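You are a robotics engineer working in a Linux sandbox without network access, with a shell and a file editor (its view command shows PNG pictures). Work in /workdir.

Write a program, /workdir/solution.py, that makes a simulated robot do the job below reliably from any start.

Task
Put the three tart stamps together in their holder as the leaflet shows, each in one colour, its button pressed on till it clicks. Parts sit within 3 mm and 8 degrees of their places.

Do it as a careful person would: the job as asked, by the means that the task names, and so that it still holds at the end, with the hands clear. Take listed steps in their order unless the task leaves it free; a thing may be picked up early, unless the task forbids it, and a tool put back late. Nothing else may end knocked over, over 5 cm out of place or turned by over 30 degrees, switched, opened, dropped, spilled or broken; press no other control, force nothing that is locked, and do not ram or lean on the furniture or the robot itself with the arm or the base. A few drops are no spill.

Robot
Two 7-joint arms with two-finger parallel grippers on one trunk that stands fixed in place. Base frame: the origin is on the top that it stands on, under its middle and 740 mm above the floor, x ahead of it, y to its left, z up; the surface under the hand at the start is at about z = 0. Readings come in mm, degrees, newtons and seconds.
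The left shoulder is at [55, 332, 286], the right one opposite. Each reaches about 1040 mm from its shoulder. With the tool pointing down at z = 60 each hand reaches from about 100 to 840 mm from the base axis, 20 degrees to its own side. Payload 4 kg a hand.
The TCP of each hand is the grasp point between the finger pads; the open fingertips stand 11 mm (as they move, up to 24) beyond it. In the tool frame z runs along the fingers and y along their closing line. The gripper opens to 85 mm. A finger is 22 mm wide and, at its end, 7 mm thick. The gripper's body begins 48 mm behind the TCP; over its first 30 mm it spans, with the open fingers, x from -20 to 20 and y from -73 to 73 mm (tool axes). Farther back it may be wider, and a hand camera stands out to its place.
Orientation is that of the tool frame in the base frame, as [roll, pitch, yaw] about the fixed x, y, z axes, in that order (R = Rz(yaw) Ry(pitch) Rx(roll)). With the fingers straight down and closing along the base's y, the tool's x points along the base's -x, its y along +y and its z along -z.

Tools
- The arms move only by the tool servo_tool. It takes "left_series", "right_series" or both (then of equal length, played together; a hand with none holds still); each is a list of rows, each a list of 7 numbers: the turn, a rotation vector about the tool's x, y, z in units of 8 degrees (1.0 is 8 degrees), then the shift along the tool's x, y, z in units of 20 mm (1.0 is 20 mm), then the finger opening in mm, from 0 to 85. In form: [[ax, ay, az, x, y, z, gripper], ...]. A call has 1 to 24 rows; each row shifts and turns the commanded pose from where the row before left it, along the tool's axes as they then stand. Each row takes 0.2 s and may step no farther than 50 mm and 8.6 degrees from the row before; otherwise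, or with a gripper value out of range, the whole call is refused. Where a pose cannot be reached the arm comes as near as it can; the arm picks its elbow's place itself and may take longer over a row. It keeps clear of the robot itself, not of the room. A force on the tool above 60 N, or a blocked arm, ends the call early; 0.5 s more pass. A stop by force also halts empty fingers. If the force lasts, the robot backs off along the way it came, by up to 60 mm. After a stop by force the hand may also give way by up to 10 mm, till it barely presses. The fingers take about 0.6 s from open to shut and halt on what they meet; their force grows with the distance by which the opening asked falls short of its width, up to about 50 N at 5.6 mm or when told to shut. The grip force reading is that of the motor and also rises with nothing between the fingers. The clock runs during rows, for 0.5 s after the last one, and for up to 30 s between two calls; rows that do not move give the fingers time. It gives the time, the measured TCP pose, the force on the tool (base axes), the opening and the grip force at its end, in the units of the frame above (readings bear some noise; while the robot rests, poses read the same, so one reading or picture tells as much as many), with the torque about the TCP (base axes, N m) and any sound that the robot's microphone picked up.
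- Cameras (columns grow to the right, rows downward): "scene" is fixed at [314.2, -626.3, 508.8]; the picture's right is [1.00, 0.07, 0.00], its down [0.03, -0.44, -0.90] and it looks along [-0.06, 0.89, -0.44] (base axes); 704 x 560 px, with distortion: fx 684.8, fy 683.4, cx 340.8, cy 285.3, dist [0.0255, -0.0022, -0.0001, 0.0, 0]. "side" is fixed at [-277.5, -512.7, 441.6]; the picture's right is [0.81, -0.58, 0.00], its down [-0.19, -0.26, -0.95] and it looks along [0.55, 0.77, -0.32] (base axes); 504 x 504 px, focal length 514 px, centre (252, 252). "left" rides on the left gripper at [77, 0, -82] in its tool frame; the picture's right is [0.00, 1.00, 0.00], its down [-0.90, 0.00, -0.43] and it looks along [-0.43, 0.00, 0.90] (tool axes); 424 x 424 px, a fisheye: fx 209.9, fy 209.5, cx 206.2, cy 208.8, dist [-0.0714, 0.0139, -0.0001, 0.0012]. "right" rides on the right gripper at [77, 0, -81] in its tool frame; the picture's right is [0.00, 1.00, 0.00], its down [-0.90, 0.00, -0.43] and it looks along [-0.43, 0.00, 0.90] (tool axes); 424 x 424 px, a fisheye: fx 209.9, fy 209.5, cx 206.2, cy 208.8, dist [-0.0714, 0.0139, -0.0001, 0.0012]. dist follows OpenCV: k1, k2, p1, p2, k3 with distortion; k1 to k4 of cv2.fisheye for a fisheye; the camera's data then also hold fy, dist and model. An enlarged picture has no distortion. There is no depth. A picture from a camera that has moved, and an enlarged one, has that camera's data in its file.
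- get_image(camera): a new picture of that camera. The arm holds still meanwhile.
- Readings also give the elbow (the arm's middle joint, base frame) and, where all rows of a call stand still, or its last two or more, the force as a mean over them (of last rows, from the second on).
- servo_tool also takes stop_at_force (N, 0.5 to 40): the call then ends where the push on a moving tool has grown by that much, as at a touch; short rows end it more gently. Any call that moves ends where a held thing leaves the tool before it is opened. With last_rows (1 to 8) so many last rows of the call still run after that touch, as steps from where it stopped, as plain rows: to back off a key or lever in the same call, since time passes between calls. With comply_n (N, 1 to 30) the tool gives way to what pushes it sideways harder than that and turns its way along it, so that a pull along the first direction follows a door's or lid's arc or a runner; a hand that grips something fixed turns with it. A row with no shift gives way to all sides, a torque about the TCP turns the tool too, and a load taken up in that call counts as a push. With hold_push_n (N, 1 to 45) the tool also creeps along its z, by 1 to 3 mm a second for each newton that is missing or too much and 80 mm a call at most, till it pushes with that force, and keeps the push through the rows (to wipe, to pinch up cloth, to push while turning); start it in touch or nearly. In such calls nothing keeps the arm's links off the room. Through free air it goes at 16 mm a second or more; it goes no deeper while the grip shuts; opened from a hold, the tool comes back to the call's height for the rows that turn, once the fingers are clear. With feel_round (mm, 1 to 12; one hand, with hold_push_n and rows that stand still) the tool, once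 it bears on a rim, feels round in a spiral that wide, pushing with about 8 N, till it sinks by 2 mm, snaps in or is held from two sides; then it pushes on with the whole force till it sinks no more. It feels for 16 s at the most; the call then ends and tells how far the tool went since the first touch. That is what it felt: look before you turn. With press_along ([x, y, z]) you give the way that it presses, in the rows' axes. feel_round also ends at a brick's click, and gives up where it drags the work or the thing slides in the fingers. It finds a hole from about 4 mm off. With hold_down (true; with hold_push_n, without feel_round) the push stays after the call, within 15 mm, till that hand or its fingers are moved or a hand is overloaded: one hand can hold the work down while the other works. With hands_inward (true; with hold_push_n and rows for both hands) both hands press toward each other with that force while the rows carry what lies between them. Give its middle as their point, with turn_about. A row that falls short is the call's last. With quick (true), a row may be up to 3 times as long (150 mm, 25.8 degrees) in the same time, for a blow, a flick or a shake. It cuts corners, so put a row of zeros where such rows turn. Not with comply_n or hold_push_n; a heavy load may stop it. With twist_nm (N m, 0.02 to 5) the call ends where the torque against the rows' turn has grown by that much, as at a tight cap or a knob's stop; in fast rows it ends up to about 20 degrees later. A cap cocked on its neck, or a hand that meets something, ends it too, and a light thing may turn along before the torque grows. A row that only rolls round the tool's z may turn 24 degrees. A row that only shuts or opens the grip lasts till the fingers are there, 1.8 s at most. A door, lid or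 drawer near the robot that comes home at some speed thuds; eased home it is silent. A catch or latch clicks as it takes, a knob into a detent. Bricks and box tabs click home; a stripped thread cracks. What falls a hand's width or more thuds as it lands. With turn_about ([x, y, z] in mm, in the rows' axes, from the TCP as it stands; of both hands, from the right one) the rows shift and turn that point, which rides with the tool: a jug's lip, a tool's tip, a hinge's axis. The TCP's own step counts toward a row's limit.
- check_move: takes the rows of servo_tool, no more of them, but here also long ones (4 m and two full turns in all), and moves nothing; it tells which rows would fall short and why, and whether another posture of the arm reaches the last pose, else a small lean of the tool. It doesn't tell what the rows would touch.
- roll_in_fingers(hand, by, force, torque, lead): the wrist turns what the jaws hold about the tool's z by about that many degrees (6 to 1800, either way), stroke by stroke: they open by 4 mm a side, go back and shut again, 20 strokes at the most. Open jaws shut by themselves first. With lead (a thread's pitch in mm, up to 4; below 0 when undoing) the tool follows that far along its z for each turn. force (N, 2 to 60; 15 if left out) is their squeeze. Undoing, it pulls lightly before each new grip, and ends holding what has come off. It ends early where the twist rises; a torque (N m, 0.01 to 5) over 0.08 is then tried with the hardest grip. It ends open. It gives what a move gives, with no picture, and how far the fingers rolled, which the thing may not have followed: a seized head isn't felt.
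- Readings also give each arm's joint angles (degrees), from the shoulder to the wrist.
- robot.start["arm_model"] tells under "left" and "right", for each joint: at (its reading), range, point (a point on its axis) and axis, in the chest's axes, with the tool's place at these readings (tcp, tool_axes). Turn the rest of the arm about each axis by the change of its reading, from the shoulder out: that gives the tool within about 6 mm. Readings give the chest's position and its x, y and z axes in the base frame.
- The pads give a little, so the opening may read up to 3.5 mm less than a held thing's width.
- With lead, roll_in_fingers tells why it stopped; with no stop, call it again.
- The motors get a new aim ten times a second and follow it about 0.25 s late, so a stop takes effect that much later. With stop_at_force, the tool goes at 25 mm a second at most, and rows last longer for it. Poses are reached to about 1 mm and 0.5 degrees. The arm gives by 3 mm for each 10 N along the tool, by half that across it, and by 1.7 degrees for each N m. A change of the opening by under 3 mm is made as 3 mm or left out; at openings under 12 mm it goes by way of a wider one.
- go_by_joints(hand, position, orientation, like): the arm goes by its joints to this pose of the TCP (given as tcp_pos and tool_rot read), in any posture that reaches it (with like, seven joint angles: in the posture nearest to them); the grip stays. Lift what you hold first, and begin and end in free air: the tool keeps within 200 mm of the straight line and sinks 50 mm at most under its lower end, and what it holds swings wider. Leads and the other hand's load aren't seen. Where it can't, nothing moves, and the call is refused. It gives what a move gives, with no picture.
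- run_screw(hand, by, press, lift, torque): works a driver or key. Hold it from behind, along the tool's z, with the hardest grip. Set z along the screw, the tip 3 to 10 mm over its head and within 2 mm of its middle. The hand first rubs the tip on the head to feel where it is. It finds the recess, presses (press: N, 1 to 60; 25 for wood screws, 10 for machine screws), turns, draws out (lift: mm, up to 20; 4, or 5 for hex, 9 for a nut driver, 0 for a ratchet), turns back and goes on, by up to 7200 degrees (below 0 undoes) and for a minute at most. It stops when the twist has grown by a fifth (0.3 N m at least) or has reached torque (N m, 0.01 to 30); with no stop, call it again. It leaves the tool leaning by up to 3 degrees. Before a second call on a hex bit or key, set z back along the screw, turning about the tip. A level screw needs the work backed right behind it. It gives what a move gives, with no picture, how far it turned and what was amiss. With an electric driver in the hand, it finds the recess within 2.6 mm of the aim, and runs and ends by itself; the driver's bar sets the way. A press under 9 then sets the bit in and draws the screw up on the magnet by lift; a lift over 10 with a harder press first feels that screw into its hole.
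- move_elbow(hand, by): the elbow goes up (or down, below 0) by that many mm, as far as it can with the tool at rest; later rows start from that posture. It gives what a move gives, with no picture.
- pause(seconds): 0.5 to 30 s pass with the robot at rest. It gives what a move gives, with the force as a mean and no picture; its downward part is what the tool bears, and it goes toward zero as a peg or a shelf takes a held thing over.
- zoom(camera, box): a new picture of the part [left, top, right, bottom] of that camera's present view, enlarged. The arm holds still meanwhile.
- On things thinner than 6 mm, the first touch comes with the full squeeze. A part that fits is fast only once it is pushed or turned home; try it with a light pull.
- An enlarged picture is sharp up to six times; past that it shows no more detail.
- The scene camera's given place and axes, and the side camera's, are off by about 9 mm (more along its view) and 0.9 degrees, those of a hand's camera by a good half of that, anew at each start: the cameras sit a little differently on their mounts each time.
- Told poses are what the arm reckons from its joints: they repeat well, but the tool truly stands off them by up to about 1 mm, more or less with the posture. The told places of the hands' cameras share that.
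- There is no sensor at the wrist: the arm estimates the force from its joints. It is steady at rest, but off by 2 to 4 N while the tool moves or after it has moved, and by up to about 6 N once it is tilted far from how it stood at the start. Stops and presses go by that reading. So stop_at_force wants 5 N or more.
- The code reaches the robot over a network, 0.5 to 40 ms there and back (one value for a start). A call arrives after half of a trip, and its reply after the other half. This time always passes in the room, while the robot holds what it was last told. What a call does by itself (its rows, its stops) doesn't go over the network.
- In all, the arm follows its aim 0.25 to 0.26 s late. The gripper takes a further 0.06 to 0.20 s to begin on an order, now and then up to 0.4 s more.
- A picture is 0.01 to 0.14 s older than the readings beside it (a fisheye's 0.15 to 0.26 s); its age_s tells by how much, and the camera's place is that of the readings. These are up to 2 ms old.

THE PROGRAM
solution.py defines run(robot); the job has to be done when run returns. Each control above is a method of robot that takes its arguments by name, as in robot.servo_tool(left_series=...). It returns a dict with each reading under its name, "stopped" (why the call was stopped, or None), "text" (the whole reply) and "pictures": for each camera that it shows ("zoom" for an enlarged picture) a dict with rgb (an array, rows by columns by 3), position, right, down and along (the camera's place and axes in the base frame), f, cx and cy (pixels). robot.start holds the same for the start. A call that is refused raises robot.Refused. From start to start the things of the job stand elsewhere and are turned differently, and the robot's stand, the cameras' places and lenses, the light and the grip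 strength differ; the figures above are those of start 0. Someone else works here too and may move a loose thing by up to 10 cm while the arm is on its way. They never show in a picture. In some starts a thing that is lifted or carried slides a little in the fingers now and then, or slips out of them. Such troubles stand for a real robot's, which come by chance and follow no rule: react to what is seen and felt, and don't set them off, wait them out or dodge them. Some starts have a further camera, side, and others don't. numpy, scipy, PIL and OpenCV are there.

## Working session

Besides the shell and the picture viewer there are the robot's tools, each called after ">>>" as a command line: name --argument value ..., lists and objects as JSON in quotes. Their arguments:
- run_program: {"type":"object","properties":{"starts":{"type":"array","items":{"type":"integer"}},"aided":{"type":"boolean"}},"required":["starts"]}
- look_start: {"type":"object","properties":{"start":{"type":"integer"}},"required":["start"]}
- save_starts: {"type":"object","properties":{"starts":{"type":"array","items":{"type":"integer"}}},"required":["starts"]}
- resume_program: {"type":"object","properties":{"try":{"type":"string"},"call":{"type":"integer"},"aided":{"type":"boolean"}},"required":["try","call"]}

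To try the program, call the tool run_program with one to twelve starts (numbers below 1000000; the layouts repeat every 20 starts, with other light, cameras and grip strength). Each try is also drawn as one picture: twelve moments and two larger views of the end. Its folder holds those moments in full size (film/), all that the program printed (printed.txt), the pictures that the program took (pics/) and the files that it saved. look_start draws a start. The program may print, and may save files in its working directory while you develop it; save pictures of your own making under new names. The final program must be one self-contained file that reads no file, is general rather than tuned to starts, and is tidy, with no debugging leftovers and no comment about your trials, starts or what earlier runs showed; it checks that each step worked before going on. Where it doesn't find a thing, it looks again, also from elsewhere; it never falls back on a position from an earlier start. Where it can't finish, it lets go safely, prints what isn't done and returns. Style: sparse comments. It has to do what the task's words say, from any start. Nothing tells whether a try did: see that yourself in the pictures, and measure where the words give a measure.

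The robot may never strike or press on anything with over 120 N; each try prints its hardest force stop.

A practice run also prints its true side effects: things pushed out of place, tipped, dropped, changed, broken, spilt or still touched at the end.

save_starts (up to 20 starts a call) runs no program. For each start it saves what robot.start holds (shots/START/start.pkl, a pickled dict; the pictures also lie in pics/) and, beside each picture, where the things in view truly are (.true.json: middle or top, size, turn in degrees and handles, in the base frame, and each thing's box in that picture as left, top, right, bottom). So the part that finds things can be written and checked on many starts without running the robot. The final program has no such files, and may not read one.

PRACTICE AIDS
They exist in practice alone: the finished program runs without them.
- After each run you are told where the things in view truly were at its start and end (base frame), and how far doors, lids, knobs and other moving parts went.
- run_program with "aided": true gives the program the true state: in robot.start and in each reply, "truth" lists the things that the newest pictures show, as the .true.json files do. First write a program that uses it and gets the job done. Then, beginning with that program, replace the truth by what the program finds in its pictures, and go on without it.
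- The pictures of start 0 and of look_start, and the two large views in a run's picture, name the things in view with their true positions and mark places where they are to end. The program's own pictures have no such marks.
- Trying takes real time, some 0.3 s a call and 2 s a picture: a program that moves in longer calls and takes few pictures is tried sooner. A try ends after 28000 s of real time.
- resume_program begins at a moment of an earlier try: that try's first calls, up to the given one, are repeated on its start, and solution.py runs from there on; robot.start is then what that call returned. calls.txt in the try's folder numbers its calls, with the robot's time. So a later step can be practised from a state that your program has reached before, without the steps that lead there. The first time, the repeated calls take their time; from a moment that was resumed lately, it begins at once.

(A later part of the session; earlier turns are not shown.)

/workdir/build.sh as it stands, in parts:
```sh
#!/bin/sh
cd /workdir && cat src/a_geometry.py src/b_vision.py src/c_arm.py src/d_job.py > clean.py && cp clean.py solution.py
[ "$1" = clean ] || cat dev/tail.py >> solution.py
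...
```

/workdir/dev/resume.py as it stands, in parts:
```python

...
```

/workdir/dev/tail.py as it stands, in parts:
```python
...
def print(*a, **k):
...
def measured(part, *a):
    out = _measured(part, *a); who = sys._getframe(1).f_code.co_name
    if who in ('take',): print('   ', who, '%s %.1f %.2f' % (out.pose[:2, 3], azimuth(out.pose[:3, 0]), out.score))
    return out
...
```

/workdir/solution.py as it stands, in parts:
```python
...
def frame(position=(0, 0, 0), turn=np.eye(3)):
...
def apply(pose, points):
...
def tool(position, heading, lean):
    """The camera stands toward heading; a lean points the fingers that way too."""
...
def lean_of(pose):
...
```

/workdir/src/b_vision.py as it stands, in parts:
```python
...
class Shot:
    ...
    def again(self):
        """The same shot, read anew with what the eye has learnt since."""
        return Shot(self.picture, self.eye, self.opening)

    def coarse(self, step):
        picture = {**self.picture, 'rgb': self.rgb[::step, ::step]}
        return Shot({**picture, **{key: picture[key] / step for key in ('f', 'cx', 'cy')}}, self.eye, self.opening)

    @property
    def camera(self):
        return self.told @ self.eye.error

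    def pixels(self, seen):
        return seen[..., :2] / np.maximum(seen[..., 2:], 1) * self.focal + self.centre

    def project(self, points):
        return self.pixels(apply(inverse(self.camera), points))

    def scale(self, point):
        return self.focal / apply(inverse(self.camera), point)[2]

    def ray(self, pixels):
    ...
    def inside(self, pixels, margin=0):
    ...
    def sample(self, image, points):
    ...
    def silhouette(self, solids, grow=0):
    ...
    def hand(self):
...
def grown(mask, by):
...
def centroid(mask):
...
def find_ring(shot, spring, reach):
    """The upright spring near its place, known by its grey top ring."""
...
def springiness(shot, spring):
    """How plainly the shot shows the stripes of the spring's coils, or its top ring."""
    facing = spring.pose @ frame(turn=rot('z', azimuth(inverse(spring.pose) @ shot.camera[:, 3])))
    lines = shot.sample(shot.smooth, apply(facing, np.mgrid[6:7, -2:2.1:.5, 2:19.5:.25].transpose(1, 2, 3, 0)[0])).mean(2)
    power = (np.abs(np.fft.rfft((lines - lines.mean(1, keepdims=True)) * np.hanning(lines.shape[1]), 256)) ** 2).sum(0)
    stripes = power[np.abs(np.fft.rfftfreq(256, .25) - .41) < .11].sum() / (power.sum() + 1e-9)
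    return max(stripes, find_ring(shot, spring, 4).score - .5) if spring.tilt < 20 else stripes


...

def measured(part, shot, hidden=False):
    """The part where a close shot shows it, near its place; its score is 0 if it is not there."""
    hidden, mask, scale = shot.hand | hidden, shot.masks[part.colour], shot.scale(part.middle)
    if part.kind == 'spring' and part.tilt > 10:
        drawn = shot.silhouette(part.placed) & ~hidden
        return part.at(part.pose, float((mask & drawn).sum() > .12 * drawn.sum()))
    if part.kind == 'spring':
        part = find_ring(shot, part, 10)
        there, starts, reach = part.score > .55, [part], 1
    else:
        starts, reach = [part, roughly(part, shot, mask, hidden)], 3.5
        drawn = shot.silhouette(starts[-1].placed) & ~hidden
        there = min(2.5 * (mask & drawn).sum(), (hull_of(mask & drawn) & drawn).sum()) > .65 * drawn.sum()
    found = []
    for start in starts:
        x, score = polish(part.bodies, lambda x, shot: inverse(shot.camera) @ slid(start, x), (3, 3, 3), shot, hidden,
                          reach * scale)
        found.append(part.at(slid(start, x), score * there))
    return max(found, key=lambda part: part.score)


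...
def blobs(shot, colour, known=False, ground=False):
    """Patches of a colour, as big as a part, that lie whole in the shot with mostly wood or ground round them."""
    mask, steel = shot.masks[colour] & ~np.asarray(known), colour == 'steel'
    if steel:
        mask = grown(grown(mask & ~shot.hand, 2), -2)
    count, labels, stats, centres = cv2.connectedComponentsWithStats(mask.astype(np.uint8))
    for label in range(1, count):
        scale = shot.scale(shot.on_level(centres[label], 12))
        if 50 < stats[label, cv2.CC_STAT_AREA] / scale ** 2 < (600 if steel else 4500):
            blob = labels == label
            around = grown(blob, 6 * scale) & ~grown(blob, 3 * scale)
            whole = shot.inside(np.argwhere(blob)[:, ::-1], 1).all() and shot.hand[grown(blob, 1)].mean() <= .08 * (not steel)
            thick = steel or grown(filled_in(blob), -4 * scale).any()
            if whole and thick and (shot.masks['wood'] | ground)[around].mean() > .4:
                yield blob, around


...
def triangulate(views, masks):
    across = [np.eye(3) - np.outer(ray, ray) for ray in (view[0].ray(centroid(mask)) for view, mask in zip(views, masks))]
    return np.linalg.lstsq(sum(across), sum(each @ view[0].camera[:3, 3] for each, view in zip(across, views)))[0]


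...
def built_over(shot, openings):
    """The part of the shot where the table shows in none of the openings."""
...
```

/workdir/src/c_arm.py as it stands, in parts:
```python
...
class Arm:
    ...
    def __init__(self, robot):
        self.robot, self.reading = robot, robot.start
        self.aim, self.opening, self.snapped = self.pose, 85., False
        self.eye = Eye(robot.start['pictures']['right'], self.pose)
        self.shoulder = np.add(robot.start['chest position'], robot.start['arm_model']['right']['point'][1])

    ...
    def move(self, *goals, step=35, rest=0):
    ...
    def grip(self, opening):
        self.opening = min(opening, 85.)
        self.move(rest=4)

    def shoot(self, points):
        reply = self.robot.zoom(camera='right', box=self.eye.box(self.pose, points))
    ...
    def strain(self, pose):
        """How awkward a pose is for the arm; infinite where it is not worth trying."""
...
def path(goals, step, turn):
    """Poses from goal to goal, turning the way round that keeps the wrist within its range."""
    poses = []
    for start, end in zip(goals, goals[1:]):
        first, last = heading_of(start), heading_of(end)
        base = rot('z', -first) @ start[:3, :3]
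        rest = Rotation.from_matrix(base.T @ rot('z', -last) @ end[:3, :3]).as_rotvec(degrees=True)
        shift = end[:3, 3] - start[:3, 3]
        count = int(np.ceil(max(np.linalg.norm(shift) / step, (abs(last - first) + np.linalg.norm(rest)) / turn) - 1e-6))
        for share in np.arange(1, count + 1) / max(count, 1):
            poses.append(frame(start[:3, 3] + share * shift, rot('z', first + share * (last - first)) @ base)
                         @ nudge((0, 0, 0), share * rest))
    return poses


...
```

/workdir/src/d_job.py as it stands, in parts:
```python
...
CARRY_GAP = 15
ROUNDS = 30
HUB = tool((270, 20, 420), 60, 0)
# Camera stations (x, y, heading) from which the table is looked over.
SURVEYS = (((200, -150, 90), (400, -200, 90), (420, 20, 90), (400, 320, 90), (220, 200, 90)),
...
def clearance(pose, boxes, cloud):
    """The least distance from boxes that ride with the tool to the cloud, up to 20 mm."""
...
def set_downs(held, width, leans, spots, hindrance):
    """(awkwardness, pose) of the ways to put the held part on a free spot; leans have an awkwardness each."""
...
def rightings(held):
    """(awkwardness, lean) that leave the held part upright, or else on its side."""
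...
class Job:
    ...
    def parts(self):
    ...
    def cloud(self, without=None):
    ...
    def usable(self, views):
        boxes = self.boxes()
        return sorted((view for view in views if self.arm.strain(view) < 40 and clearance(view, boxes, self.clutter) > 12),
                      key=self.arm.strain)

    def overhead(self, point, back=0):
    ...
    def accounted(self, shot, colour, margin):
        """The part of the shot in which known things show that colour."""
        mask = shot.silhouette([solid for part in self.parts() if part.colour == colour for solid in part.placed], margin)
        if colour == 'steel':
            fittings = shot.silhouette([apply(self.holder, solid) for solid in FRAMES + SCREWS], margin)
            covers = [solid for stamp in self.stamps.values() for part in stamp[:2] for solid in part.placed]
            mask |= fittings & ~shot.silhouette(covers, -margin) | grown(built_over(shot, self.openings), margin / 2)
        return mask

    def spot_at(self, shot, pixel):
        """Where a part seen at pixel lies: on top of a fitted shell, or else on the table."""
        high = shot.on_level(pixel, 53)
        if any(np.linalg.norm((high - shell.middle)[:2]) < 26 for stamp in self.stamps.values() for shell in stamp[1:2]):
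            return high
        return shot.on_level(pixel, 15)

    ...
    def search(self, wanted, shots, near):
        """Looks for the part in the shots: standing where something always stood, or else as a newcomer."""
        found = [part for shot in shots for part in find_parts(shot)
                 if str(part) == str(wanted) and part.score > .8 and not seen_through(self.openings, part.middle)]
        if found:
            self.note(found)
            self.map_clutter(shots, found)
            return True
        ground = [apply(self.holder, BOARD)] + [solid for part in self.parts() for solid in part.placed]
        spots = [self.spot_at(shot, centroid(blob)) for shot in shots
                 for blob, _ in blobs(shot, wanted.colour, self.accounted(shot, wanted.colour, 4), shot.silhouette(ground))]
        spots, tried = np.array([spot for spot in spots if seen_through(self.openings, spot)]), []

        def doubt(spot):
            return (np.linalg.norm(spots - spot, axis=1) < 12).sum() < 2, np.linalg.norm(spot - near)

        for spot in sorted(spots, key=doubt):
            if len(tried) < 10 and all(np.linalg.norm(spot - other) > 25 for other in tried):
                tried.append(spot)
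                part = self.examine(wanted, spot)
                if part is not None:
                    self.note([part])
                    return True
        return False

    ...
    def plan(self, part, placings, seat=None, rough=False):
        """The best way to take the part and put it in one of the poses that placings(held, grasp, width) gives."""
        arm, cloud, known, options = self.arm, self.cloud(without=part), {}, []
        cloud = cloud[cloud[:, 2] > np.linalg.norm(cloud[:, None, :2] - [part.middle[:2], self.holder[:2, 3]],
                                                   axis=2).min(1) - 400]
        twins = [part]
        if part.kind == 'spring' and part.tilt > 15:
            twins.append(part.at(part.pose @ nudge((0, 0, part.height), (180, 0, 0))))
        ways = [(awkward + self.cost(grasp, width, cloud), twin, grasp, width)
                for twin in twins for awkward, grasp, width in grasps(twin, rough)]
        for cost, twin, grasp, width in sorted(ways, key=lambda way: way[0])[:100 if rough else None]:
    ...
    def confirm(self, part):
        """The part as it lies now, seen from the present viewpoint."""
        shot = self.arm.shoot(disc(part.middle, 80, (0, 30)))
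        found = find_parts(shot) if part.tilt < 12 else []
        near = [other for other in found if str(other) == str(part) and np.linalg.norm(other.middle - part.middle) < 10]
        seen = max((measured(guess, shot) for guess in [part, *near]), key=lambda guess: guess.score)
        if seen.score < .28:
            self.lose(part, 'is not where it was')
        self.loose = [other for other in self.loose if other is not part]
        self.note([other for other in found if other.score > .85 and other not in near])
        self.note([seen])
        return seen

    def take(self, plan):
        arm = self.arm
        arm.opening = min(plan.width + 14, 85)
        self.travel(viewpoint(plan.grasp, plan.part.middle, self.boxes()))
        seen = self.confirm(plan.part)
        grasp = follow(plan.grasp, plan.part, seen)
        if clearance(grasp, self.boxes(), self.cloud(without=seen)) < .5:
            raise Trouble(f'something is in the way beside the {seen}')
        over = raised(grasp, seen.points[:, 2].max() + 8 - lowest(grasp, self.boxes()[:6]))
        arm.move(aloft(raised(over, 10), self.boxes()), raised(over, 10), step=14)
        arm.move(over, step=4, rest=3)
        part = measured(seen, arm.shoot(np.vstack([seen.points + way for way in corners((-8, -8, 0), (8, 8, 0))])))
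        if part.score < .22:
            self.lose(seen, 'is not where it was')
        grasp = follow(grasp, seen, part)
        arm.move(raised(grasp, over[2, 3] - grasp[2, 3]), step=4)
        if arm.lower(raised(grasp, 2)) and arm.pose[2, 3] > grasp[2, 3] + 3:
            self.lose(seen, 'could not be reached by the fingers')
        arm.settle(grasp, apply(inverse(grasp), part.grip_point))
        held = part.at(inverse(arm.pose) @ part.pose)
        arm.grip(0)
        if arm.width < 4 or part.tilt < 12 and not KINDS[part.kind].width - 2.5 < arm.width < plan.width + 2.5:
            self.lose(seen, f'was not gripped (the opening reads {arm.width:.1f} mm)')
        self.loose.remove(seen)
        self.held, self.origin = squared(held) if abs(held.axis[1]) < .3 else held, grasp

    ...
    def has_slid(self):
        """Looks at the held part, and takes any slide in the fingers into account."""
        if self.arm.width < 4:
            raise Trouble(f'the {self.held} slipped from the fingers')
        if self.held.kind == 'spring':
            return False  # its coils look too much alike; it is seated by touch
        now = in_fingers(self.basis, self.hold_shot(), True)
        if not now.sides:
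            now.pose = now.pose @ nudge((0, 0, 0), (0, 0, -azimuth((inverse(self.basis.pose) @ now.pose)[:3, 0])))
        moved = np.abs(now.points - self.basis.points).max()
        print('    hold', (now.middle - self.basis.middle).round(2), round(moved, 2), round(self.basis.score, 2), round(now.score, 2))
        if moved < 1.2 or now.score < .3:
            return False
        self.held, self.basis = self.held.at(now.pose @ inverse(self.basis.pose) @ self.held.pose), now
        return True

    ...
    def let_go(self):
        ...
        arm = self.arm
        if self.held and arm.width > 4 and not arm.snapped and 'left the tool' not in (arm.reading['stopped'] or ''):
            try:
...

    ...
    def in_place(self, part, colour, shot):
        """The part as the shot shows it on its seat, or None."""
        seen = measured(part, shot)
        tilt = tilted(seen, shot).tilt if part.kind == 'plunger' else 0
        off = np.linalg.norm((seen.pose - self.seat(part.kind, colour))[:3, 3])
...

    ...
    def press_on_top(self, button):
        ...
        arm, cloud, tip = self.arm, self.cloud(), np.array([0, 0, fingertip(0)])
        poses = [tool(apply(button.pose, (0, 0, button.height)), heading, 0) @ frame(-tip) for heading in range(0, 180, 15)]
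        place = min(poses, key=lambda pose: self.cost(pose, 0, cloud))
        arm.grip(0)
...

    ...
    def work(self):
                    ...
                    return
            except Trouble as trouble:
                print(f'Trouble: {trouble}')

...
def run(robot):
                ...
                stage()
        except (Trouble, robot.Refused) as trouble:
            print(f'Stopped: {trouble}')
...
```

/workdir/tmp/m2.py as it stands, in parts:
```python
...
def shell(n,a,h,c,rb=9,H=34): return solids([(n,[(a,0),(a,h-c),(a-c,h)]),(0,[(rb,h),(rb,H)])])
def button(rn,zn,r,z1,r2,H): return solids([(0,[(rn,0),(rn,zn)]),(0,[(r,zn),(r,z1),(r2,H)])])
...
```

```bash
cd /workdir && cp -r src src_bak_0405 && python3 - <<'EOF'
import re
def sub(path, old, new, n=1):
    s=open(path).read(); assert s.count(old)==n, (old, s.count(old)); open(path,'w').write(s.replace(old,new))
b='src/b_vision.py'; d='src/d_job.py'; c='src/c_arm.py'
sub(b,'''def measured(part, shot, hidden=False):
    """The part where a close shot shows it, near its place; its score is 0 if it is not there."""''','''def measured(part, shot, hidden=False, ring_reach=10):
    """The part where a close shot shows it, near its place; its score is 0 if it is not there."""''')
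sub(b,"""        part = find_ring(shot, part, 10)
        there, starts""","""        part = find_ring(shot, part, ring_reach)
        there, starts""")
sub(d,"""        seen = measured(part, shot)
        tilt = tilted""","""        seen = measured(part, shot, ring_reach=4)
        tilt = tilted""")
sub(c,"""        self.aim, self.opening, self.snapped = self.pose, 85., False
""","""        self.aim, self.opening, self.gripped, self.snapped = self.pose, 85., 0., False
""")
sub(c,"""    @property
    def force(self):""","""    @property
    def holding(self):
        return self.width > max(4, .6 * self.gripped)

    @property
    def force(self):""")
sub(c,"""        self.opening = min(opening, 85.)
        self.move(rest=4)
""","""        self.opening = min(opening, 85.)
        self.move(rest=4)
        self.gripped = self.width
""")
sub(d,"if arm.width < 4 or part.tilt < 12 and not","if not arm.holding or part.tilt < 12 and not")
sub(d,"        if self.arm.width < 4:\n","        if not self.arm.holding:\n")
sub(d,"if self.held and arm.width > 4 and not arm.snapped","if self.held and arm.holding and not arm.snapped")
sub(d,"""            except Trouble as trouble:
                print(f'Trouble: {trouble}')""","""            except SETBACKS as trouble:
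                print(f'Trouble: {trouble}')""")
sub(d,"except (Trouble, robot.Refused) as trouble:","except (*SETBACKS, robot.Refused) as trouble:")
sub(d,"ROUNDS = 30\n","ROUNDS = 30\nSETBACKS = Trouble, ValueError, cv2.error\n")
EOF
grep -n "print('  " src/*.py; sed -n 298,306p src/d_job.py; grep -n "def measured" dev/*.py; grep -n "measured(" src/*.py
```

```text
src/d_job.py:301:        print('    examine', part.middle.round(1), round(part.tilt), round(azimuth(part.axis)), round(part.score, 2), len(views))
src/d_job.py:531:        print('    study', x.round(2), round(score, 2))
src/d_job.py:546:        print('    hold', (now.middle - self.basis.middle).round(2), round(moved, 2), round(self.basis.score, 2), round(now.score, 2))
src/d_job.py:589:        print('    placed', (seen.pose[:2, 3] - self.seat(part.kind, colour)[:2, 3]).round(2), round(tilt, 1), round(seen.score, 2))
src/d_job.py:607:        print('    sight', (pose - seat)[:2, 3].round(2), round(wrapped(azimuth(pose[:3, 0]) - azimuth(seat[:3, 0]), 30), 1), round(base.score if stamp else score, 2))
src/d_job.py:657:            print('    touch', True, round(height, 2), wiggles[0][:2].round(1), (arm.pose @ self.held.pose)[:2, 3] - seat[:2, 3], arm.force)
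src/d_job.py:672:            print('      press', (apply(arm.pose, point) - apply(place, point)).round(1), arm.force, arm.snapped)
        if len(views) < 2:
            return None
        part = locate(wanted, views)
        print('    examine', part.middle.round(1), round(part.tilt), round(azimuth(part.axis)), round(part.score, 2), len(views))
        if part.score < .6 or not seen_through(self.openings, part.middle) \
                or part.kind == 'spring' and np.median([springiness(view[0], part) for view in views]) < .25:
            return None
        self.map_clutter([view[0] for view in views], [part])
        return part
dev/tail.py:65:def measured(part, *a):
src/b_vision.py:334:def measured(part, shot, hidden=False, ring_reach=10):
src/d_job.py:487:        seen = max((measured(guess, shot) for guess in [part, *near]), key=lambda guess: guess.score)
src/d_job.py:506:        part = measured(seen, arm.shoot(np.vstack([seen.points + way for way in corners((-8, -8, 0), (8, 8, 0))])))
src/d_job.py:585:        seen = measured(part, shot, ring_reach=4)
src/d_job.py:599:            base = measured(stamp[:2][-1], shot, hidden)
```

```bash
cd /workdir && sed -i 's/^def measured(part, \*a):/def measured(part, *a, **k):/; s/out = _measured(part, \*a);/out = _measured(part, *a, **k);/' dev/tail.py && cat > build.sh <<'EOF'
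#!/bin/sh
cd /workdir && cat src/a_geometry.py src/b_vision.py src/c_arm.py src/d_job.py > solution.py
grep -v "^ *print('    " solution.py > clean.py
if [ "$1" = clean ]; then cp clean.py solution.py; else cat dev/tail.py >> solution.py; fi
[ "$1" = drops ] && cat dev/drops.py >> solution.py
[ "$1" = resume ] && cat dev/resume.py >> solution.py
python3 -c "import ast;ast.parse(open('/workdir/solution.py').read())"
EOF
./build.sh clean && wc solution.py && grep -n "print(" solution.py && awk 'length>120{print FILENAME": "FNR": "length}' solution.py && python3 - <<'EOF'
import ast,collections
src=open('/workdir/solution.py').read(); t=ast.parse(src)
defs=[n.name for n in ast.walk(t) if isinstance(n,(ast.FunctionDef,ast.ClassDef))]
uses=collections.Counter([n.id for n in ast.walk(t) if isinstance(n,ast.Name) and isinstance(n.ctx,ast.Load)]+[n.attr for n in ast.walk(t) if isinstance(n,ast.Attribute) and isinstance(n.ctx,ast.Load)])
print('unused defs',[d for d in defs if not uses[d]])
print('unused globals',[x.id for n in t.body if isinstance(n,ast.Assign) for x in n.targets if isinstance(x,ast.Name) and not uses[x.id]])
print('unused imports',[a.asname or a.name for n in t.body if isinstance(n,(ast.Import,ast.ImportFrom)) for a in n.names if not uses[a.asname or a.name]])
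print('unused attrs',{n.attr for n in ast.walk(t) if isinstance(n,ast.Attribute) and isinstance(n.ctx,ast.Store) and not uses[n.attr]})
for f in ast.walk(t):
    if isinstance(f,ast.FunctionDef):
        st={n.id for n in ast.walk(f) if isinstance(n,ast.Name) and isinstance(n.ctx,ast.Store)}|{a.arg for a in f.args.args}
        ld={n.id for n in ast.walk(f) if isinstance(n,ast.Name) and isinstance(n.ctx,ast.Load)}
        if st-ld-{'_','self'}: print(f.name, st-ld-{'_','self'})
EOF
```

```text
 1643  9359 78903 solution.py
1625:                print(f'Trouble: {trouble}')
1641:            print(f'Stopped: {trouble}')
1643:    print(f'Not done: {left}' if left else 'All three stamps are put together.')
solution.py: 497: 122
solution.py: 576: 126
solution.py: 616: 122
solution.py: 846: 121
solution.py: 1103: 123
solution.py: 1134: 122
solution.py: 1144: 121
solution.py: 1190: 124
solution.py: 1349: 122
solution.py: 1549: 124
unused defs ['run', '__init__', '__str__', '__init__', '__init__', '__init__', '__init__']
unused globals []
unused imports []
unused attrs set()
plan {'arm'}
```

```bash
cd /workdir && python3 - <<'EOF'
def sub(path, old, new, n=1):
    s=open(path).read(); assert s.count(old)==n, (old, s.count(old)); open(path,'w').write(s.replace(old,new))
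b='src/b_vision.py'; d='src/d_job.py'; c='src/c_arm.py'
sub(d,"arm, cloud, known, options = self.arm, self.cloud(without=part), {}, []","cloud, known, options = self.cloud(without=part), {}, []")
sub(b,"""    lines = shot.sample(shot.smooth, apply(facing, np.mgrid[6:7, -2:2.1:.5, 2:19.5:.25].transpose(1, 2, 3, 0)[0])).mean(2)
""","""    flank = np.mgrid[6:7, -2:2.1:.5, 2:19.5:.25].transpose(1, 2, 3, 0)[0]
    lines = shot.sample(shot.smooth, apply(facing, flank)).mean(2)
""")
sub(b,"""            whole = shot.inside(np.argwhere(blob)[:, ::-1], 1).all() and shot.hand[grown(blob, 1)].mean() <= .08 * (not steel)
""","""            whole = shot.inside(np.argwhere(blob)[:, ::-1], 1).all() \\
                and shot.hand[grown(blob, 1)].mean() <= .08 * (not steel)
""")
sub(b,"""    across = [np.eye(3) - np.outer(ray, ray) for ray in (view[0].ray(centroid(mask)) for view, mask in zip(views, masks))]
""","""    rays = [view[0].ray(centroid(mask)) for view, mask in zip(views, masks)]
    across = [np.eye(3) - np.outer(ray, ray) for ray in rays]
""")
sub(c,"""        count = int(np.ceil(max(np.linalg.norm(shift) / step, (abs(last - first) + np.linalg.norm(rest)) / turn) - 1e-6))
""","""        angle = abs(last - first) + np.linalg.norm(rest)
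        count = int(np.ceil(max(np.linalg.norm(shift) / step, angle / turn) - 1e-6))
""")
sub(d,"""        return sorted((view for view in views if self.arm.strain(view) < 40 and clearance(view, boxes, self.clutter) > 12),
                      key=self.arm.strain)
""","""        views = [view for view in views if self.arm.strain(view) < 40 and clearance(view, boxes, self.clutter) > 12]
        return sorted(views, key=self.arm.strain)
""")
sub(d,"""            mask |= fittings & ~shot.silhouette(covers, -margin) | grown(built_over(shot, self.openings), margin / 2)
""","""            mask |= fittings & ~shot.silhouette(covers, -margin) | grown(built_over(shot, self.openings), margin / 2)
""")
sub(d,"""        if any(np.linalg.norm((high - shell.middle)[:2]) < 26 for stamp in self.stamps.values() for shell in stamp[1:2]):
""","""        shells = [shell for stamp in self.stamps.values() for shell in stamp[1:2]]
        if any(np.linalg.norm((high - shell.middle)[:2]) < 26 for shell in shells):
""")
sub(d,"""        spots = [self.spot_at(shot, centroid(blob)) for shot in shots
                 for blob, _ in blobs(shot, wanted.colour, self.accounted(shot, wanted.colour, 4), shot.silhouette(ground))]
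""","""        spots = [self.spot_at(shot, centroid(blob)) for shot in shots for blob, _ in
                 blobs(shot, wanted.colour, self.accounted(shot, wanted.colour, 4), shot.silhouette(ground))]
""")
sub(d,"""        near = [other for other in found if str(other) == str(part) and np.linalg.norm(other.middle - part.middle) < 10]
""","""        near = [other for other in found if str(other) == str(part) and np.linalg.norm(other.middle - part.middle) < 10]
""")
sub(d,"""        poses = [tool(apply(button.pose, (0, 0, button.height)), heading, 0) @ frame(-tip) for heading in range(0, 180, 15)]
""","""        top = apply(button.pose, (0, 0, button.height))
        poses = [tool(top, heading, 0) @ frame(-tip) for heading in range(0, 180, 15)]
""")
EOF
./build.sh clean; awk 'length>120{print FNR": "$0}' solution.py
```

```text
1138:         mask = shot.silhouette([solid for part in self.parts() if part.colour == colour for solid in part.placed], margin)
1354:             or self.plan(part, lambda held, grasp, width: set_downs(held, width, [(0, lean_of(grasp))], spots, hindrance),
```

```bash
cd /workdir && python3 - <<'EOF'
def sub(path, old, new, n=1):
    s=open(path).read(); assert s.count(old)==n, (old, s.count(old)); open(path,'w').write(s.replace(old,new))
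d='src/d_job.py'
sub(d,"""        mask = shot.silhouette([solid for part in self.parts() if part.colour == colour for solid in part.placed], margin)
""","""        alike = [solid for part in self.parts() if part.colour == colour for solid in part.placed]
        mask = shot.silhouette(alike, margin)
""")
sub(d,"""        return self.plan(part, lambda held, grasp, width: set_downs(held, width, rightings(held), spots, hindrance)) \\
            or self.plan(part, lambda held, grasp, width: set_downs(held, width, [(0, lean_of(grasp))], spots, hindrance),
                         rough=True)
""","""        def righted(held, grasp, width):
            return set_downs(held, width, rightings(held), spots, hindrance)

        def as_it_lies(held, grasp, width):
            return set_downs(held, width, [(0, lean_of(grasp))], spots, hindrance)

        return self.plan(part, righted) or self.plan(part, as_it_lies, rough=True)
""")
EOF
./build.sh clean; awk 'length>120{print FNR": "$0}' solution.py; md5sum solution.py
```

```text
59f865e5007e879baf33189a345fb913  solution.py
```

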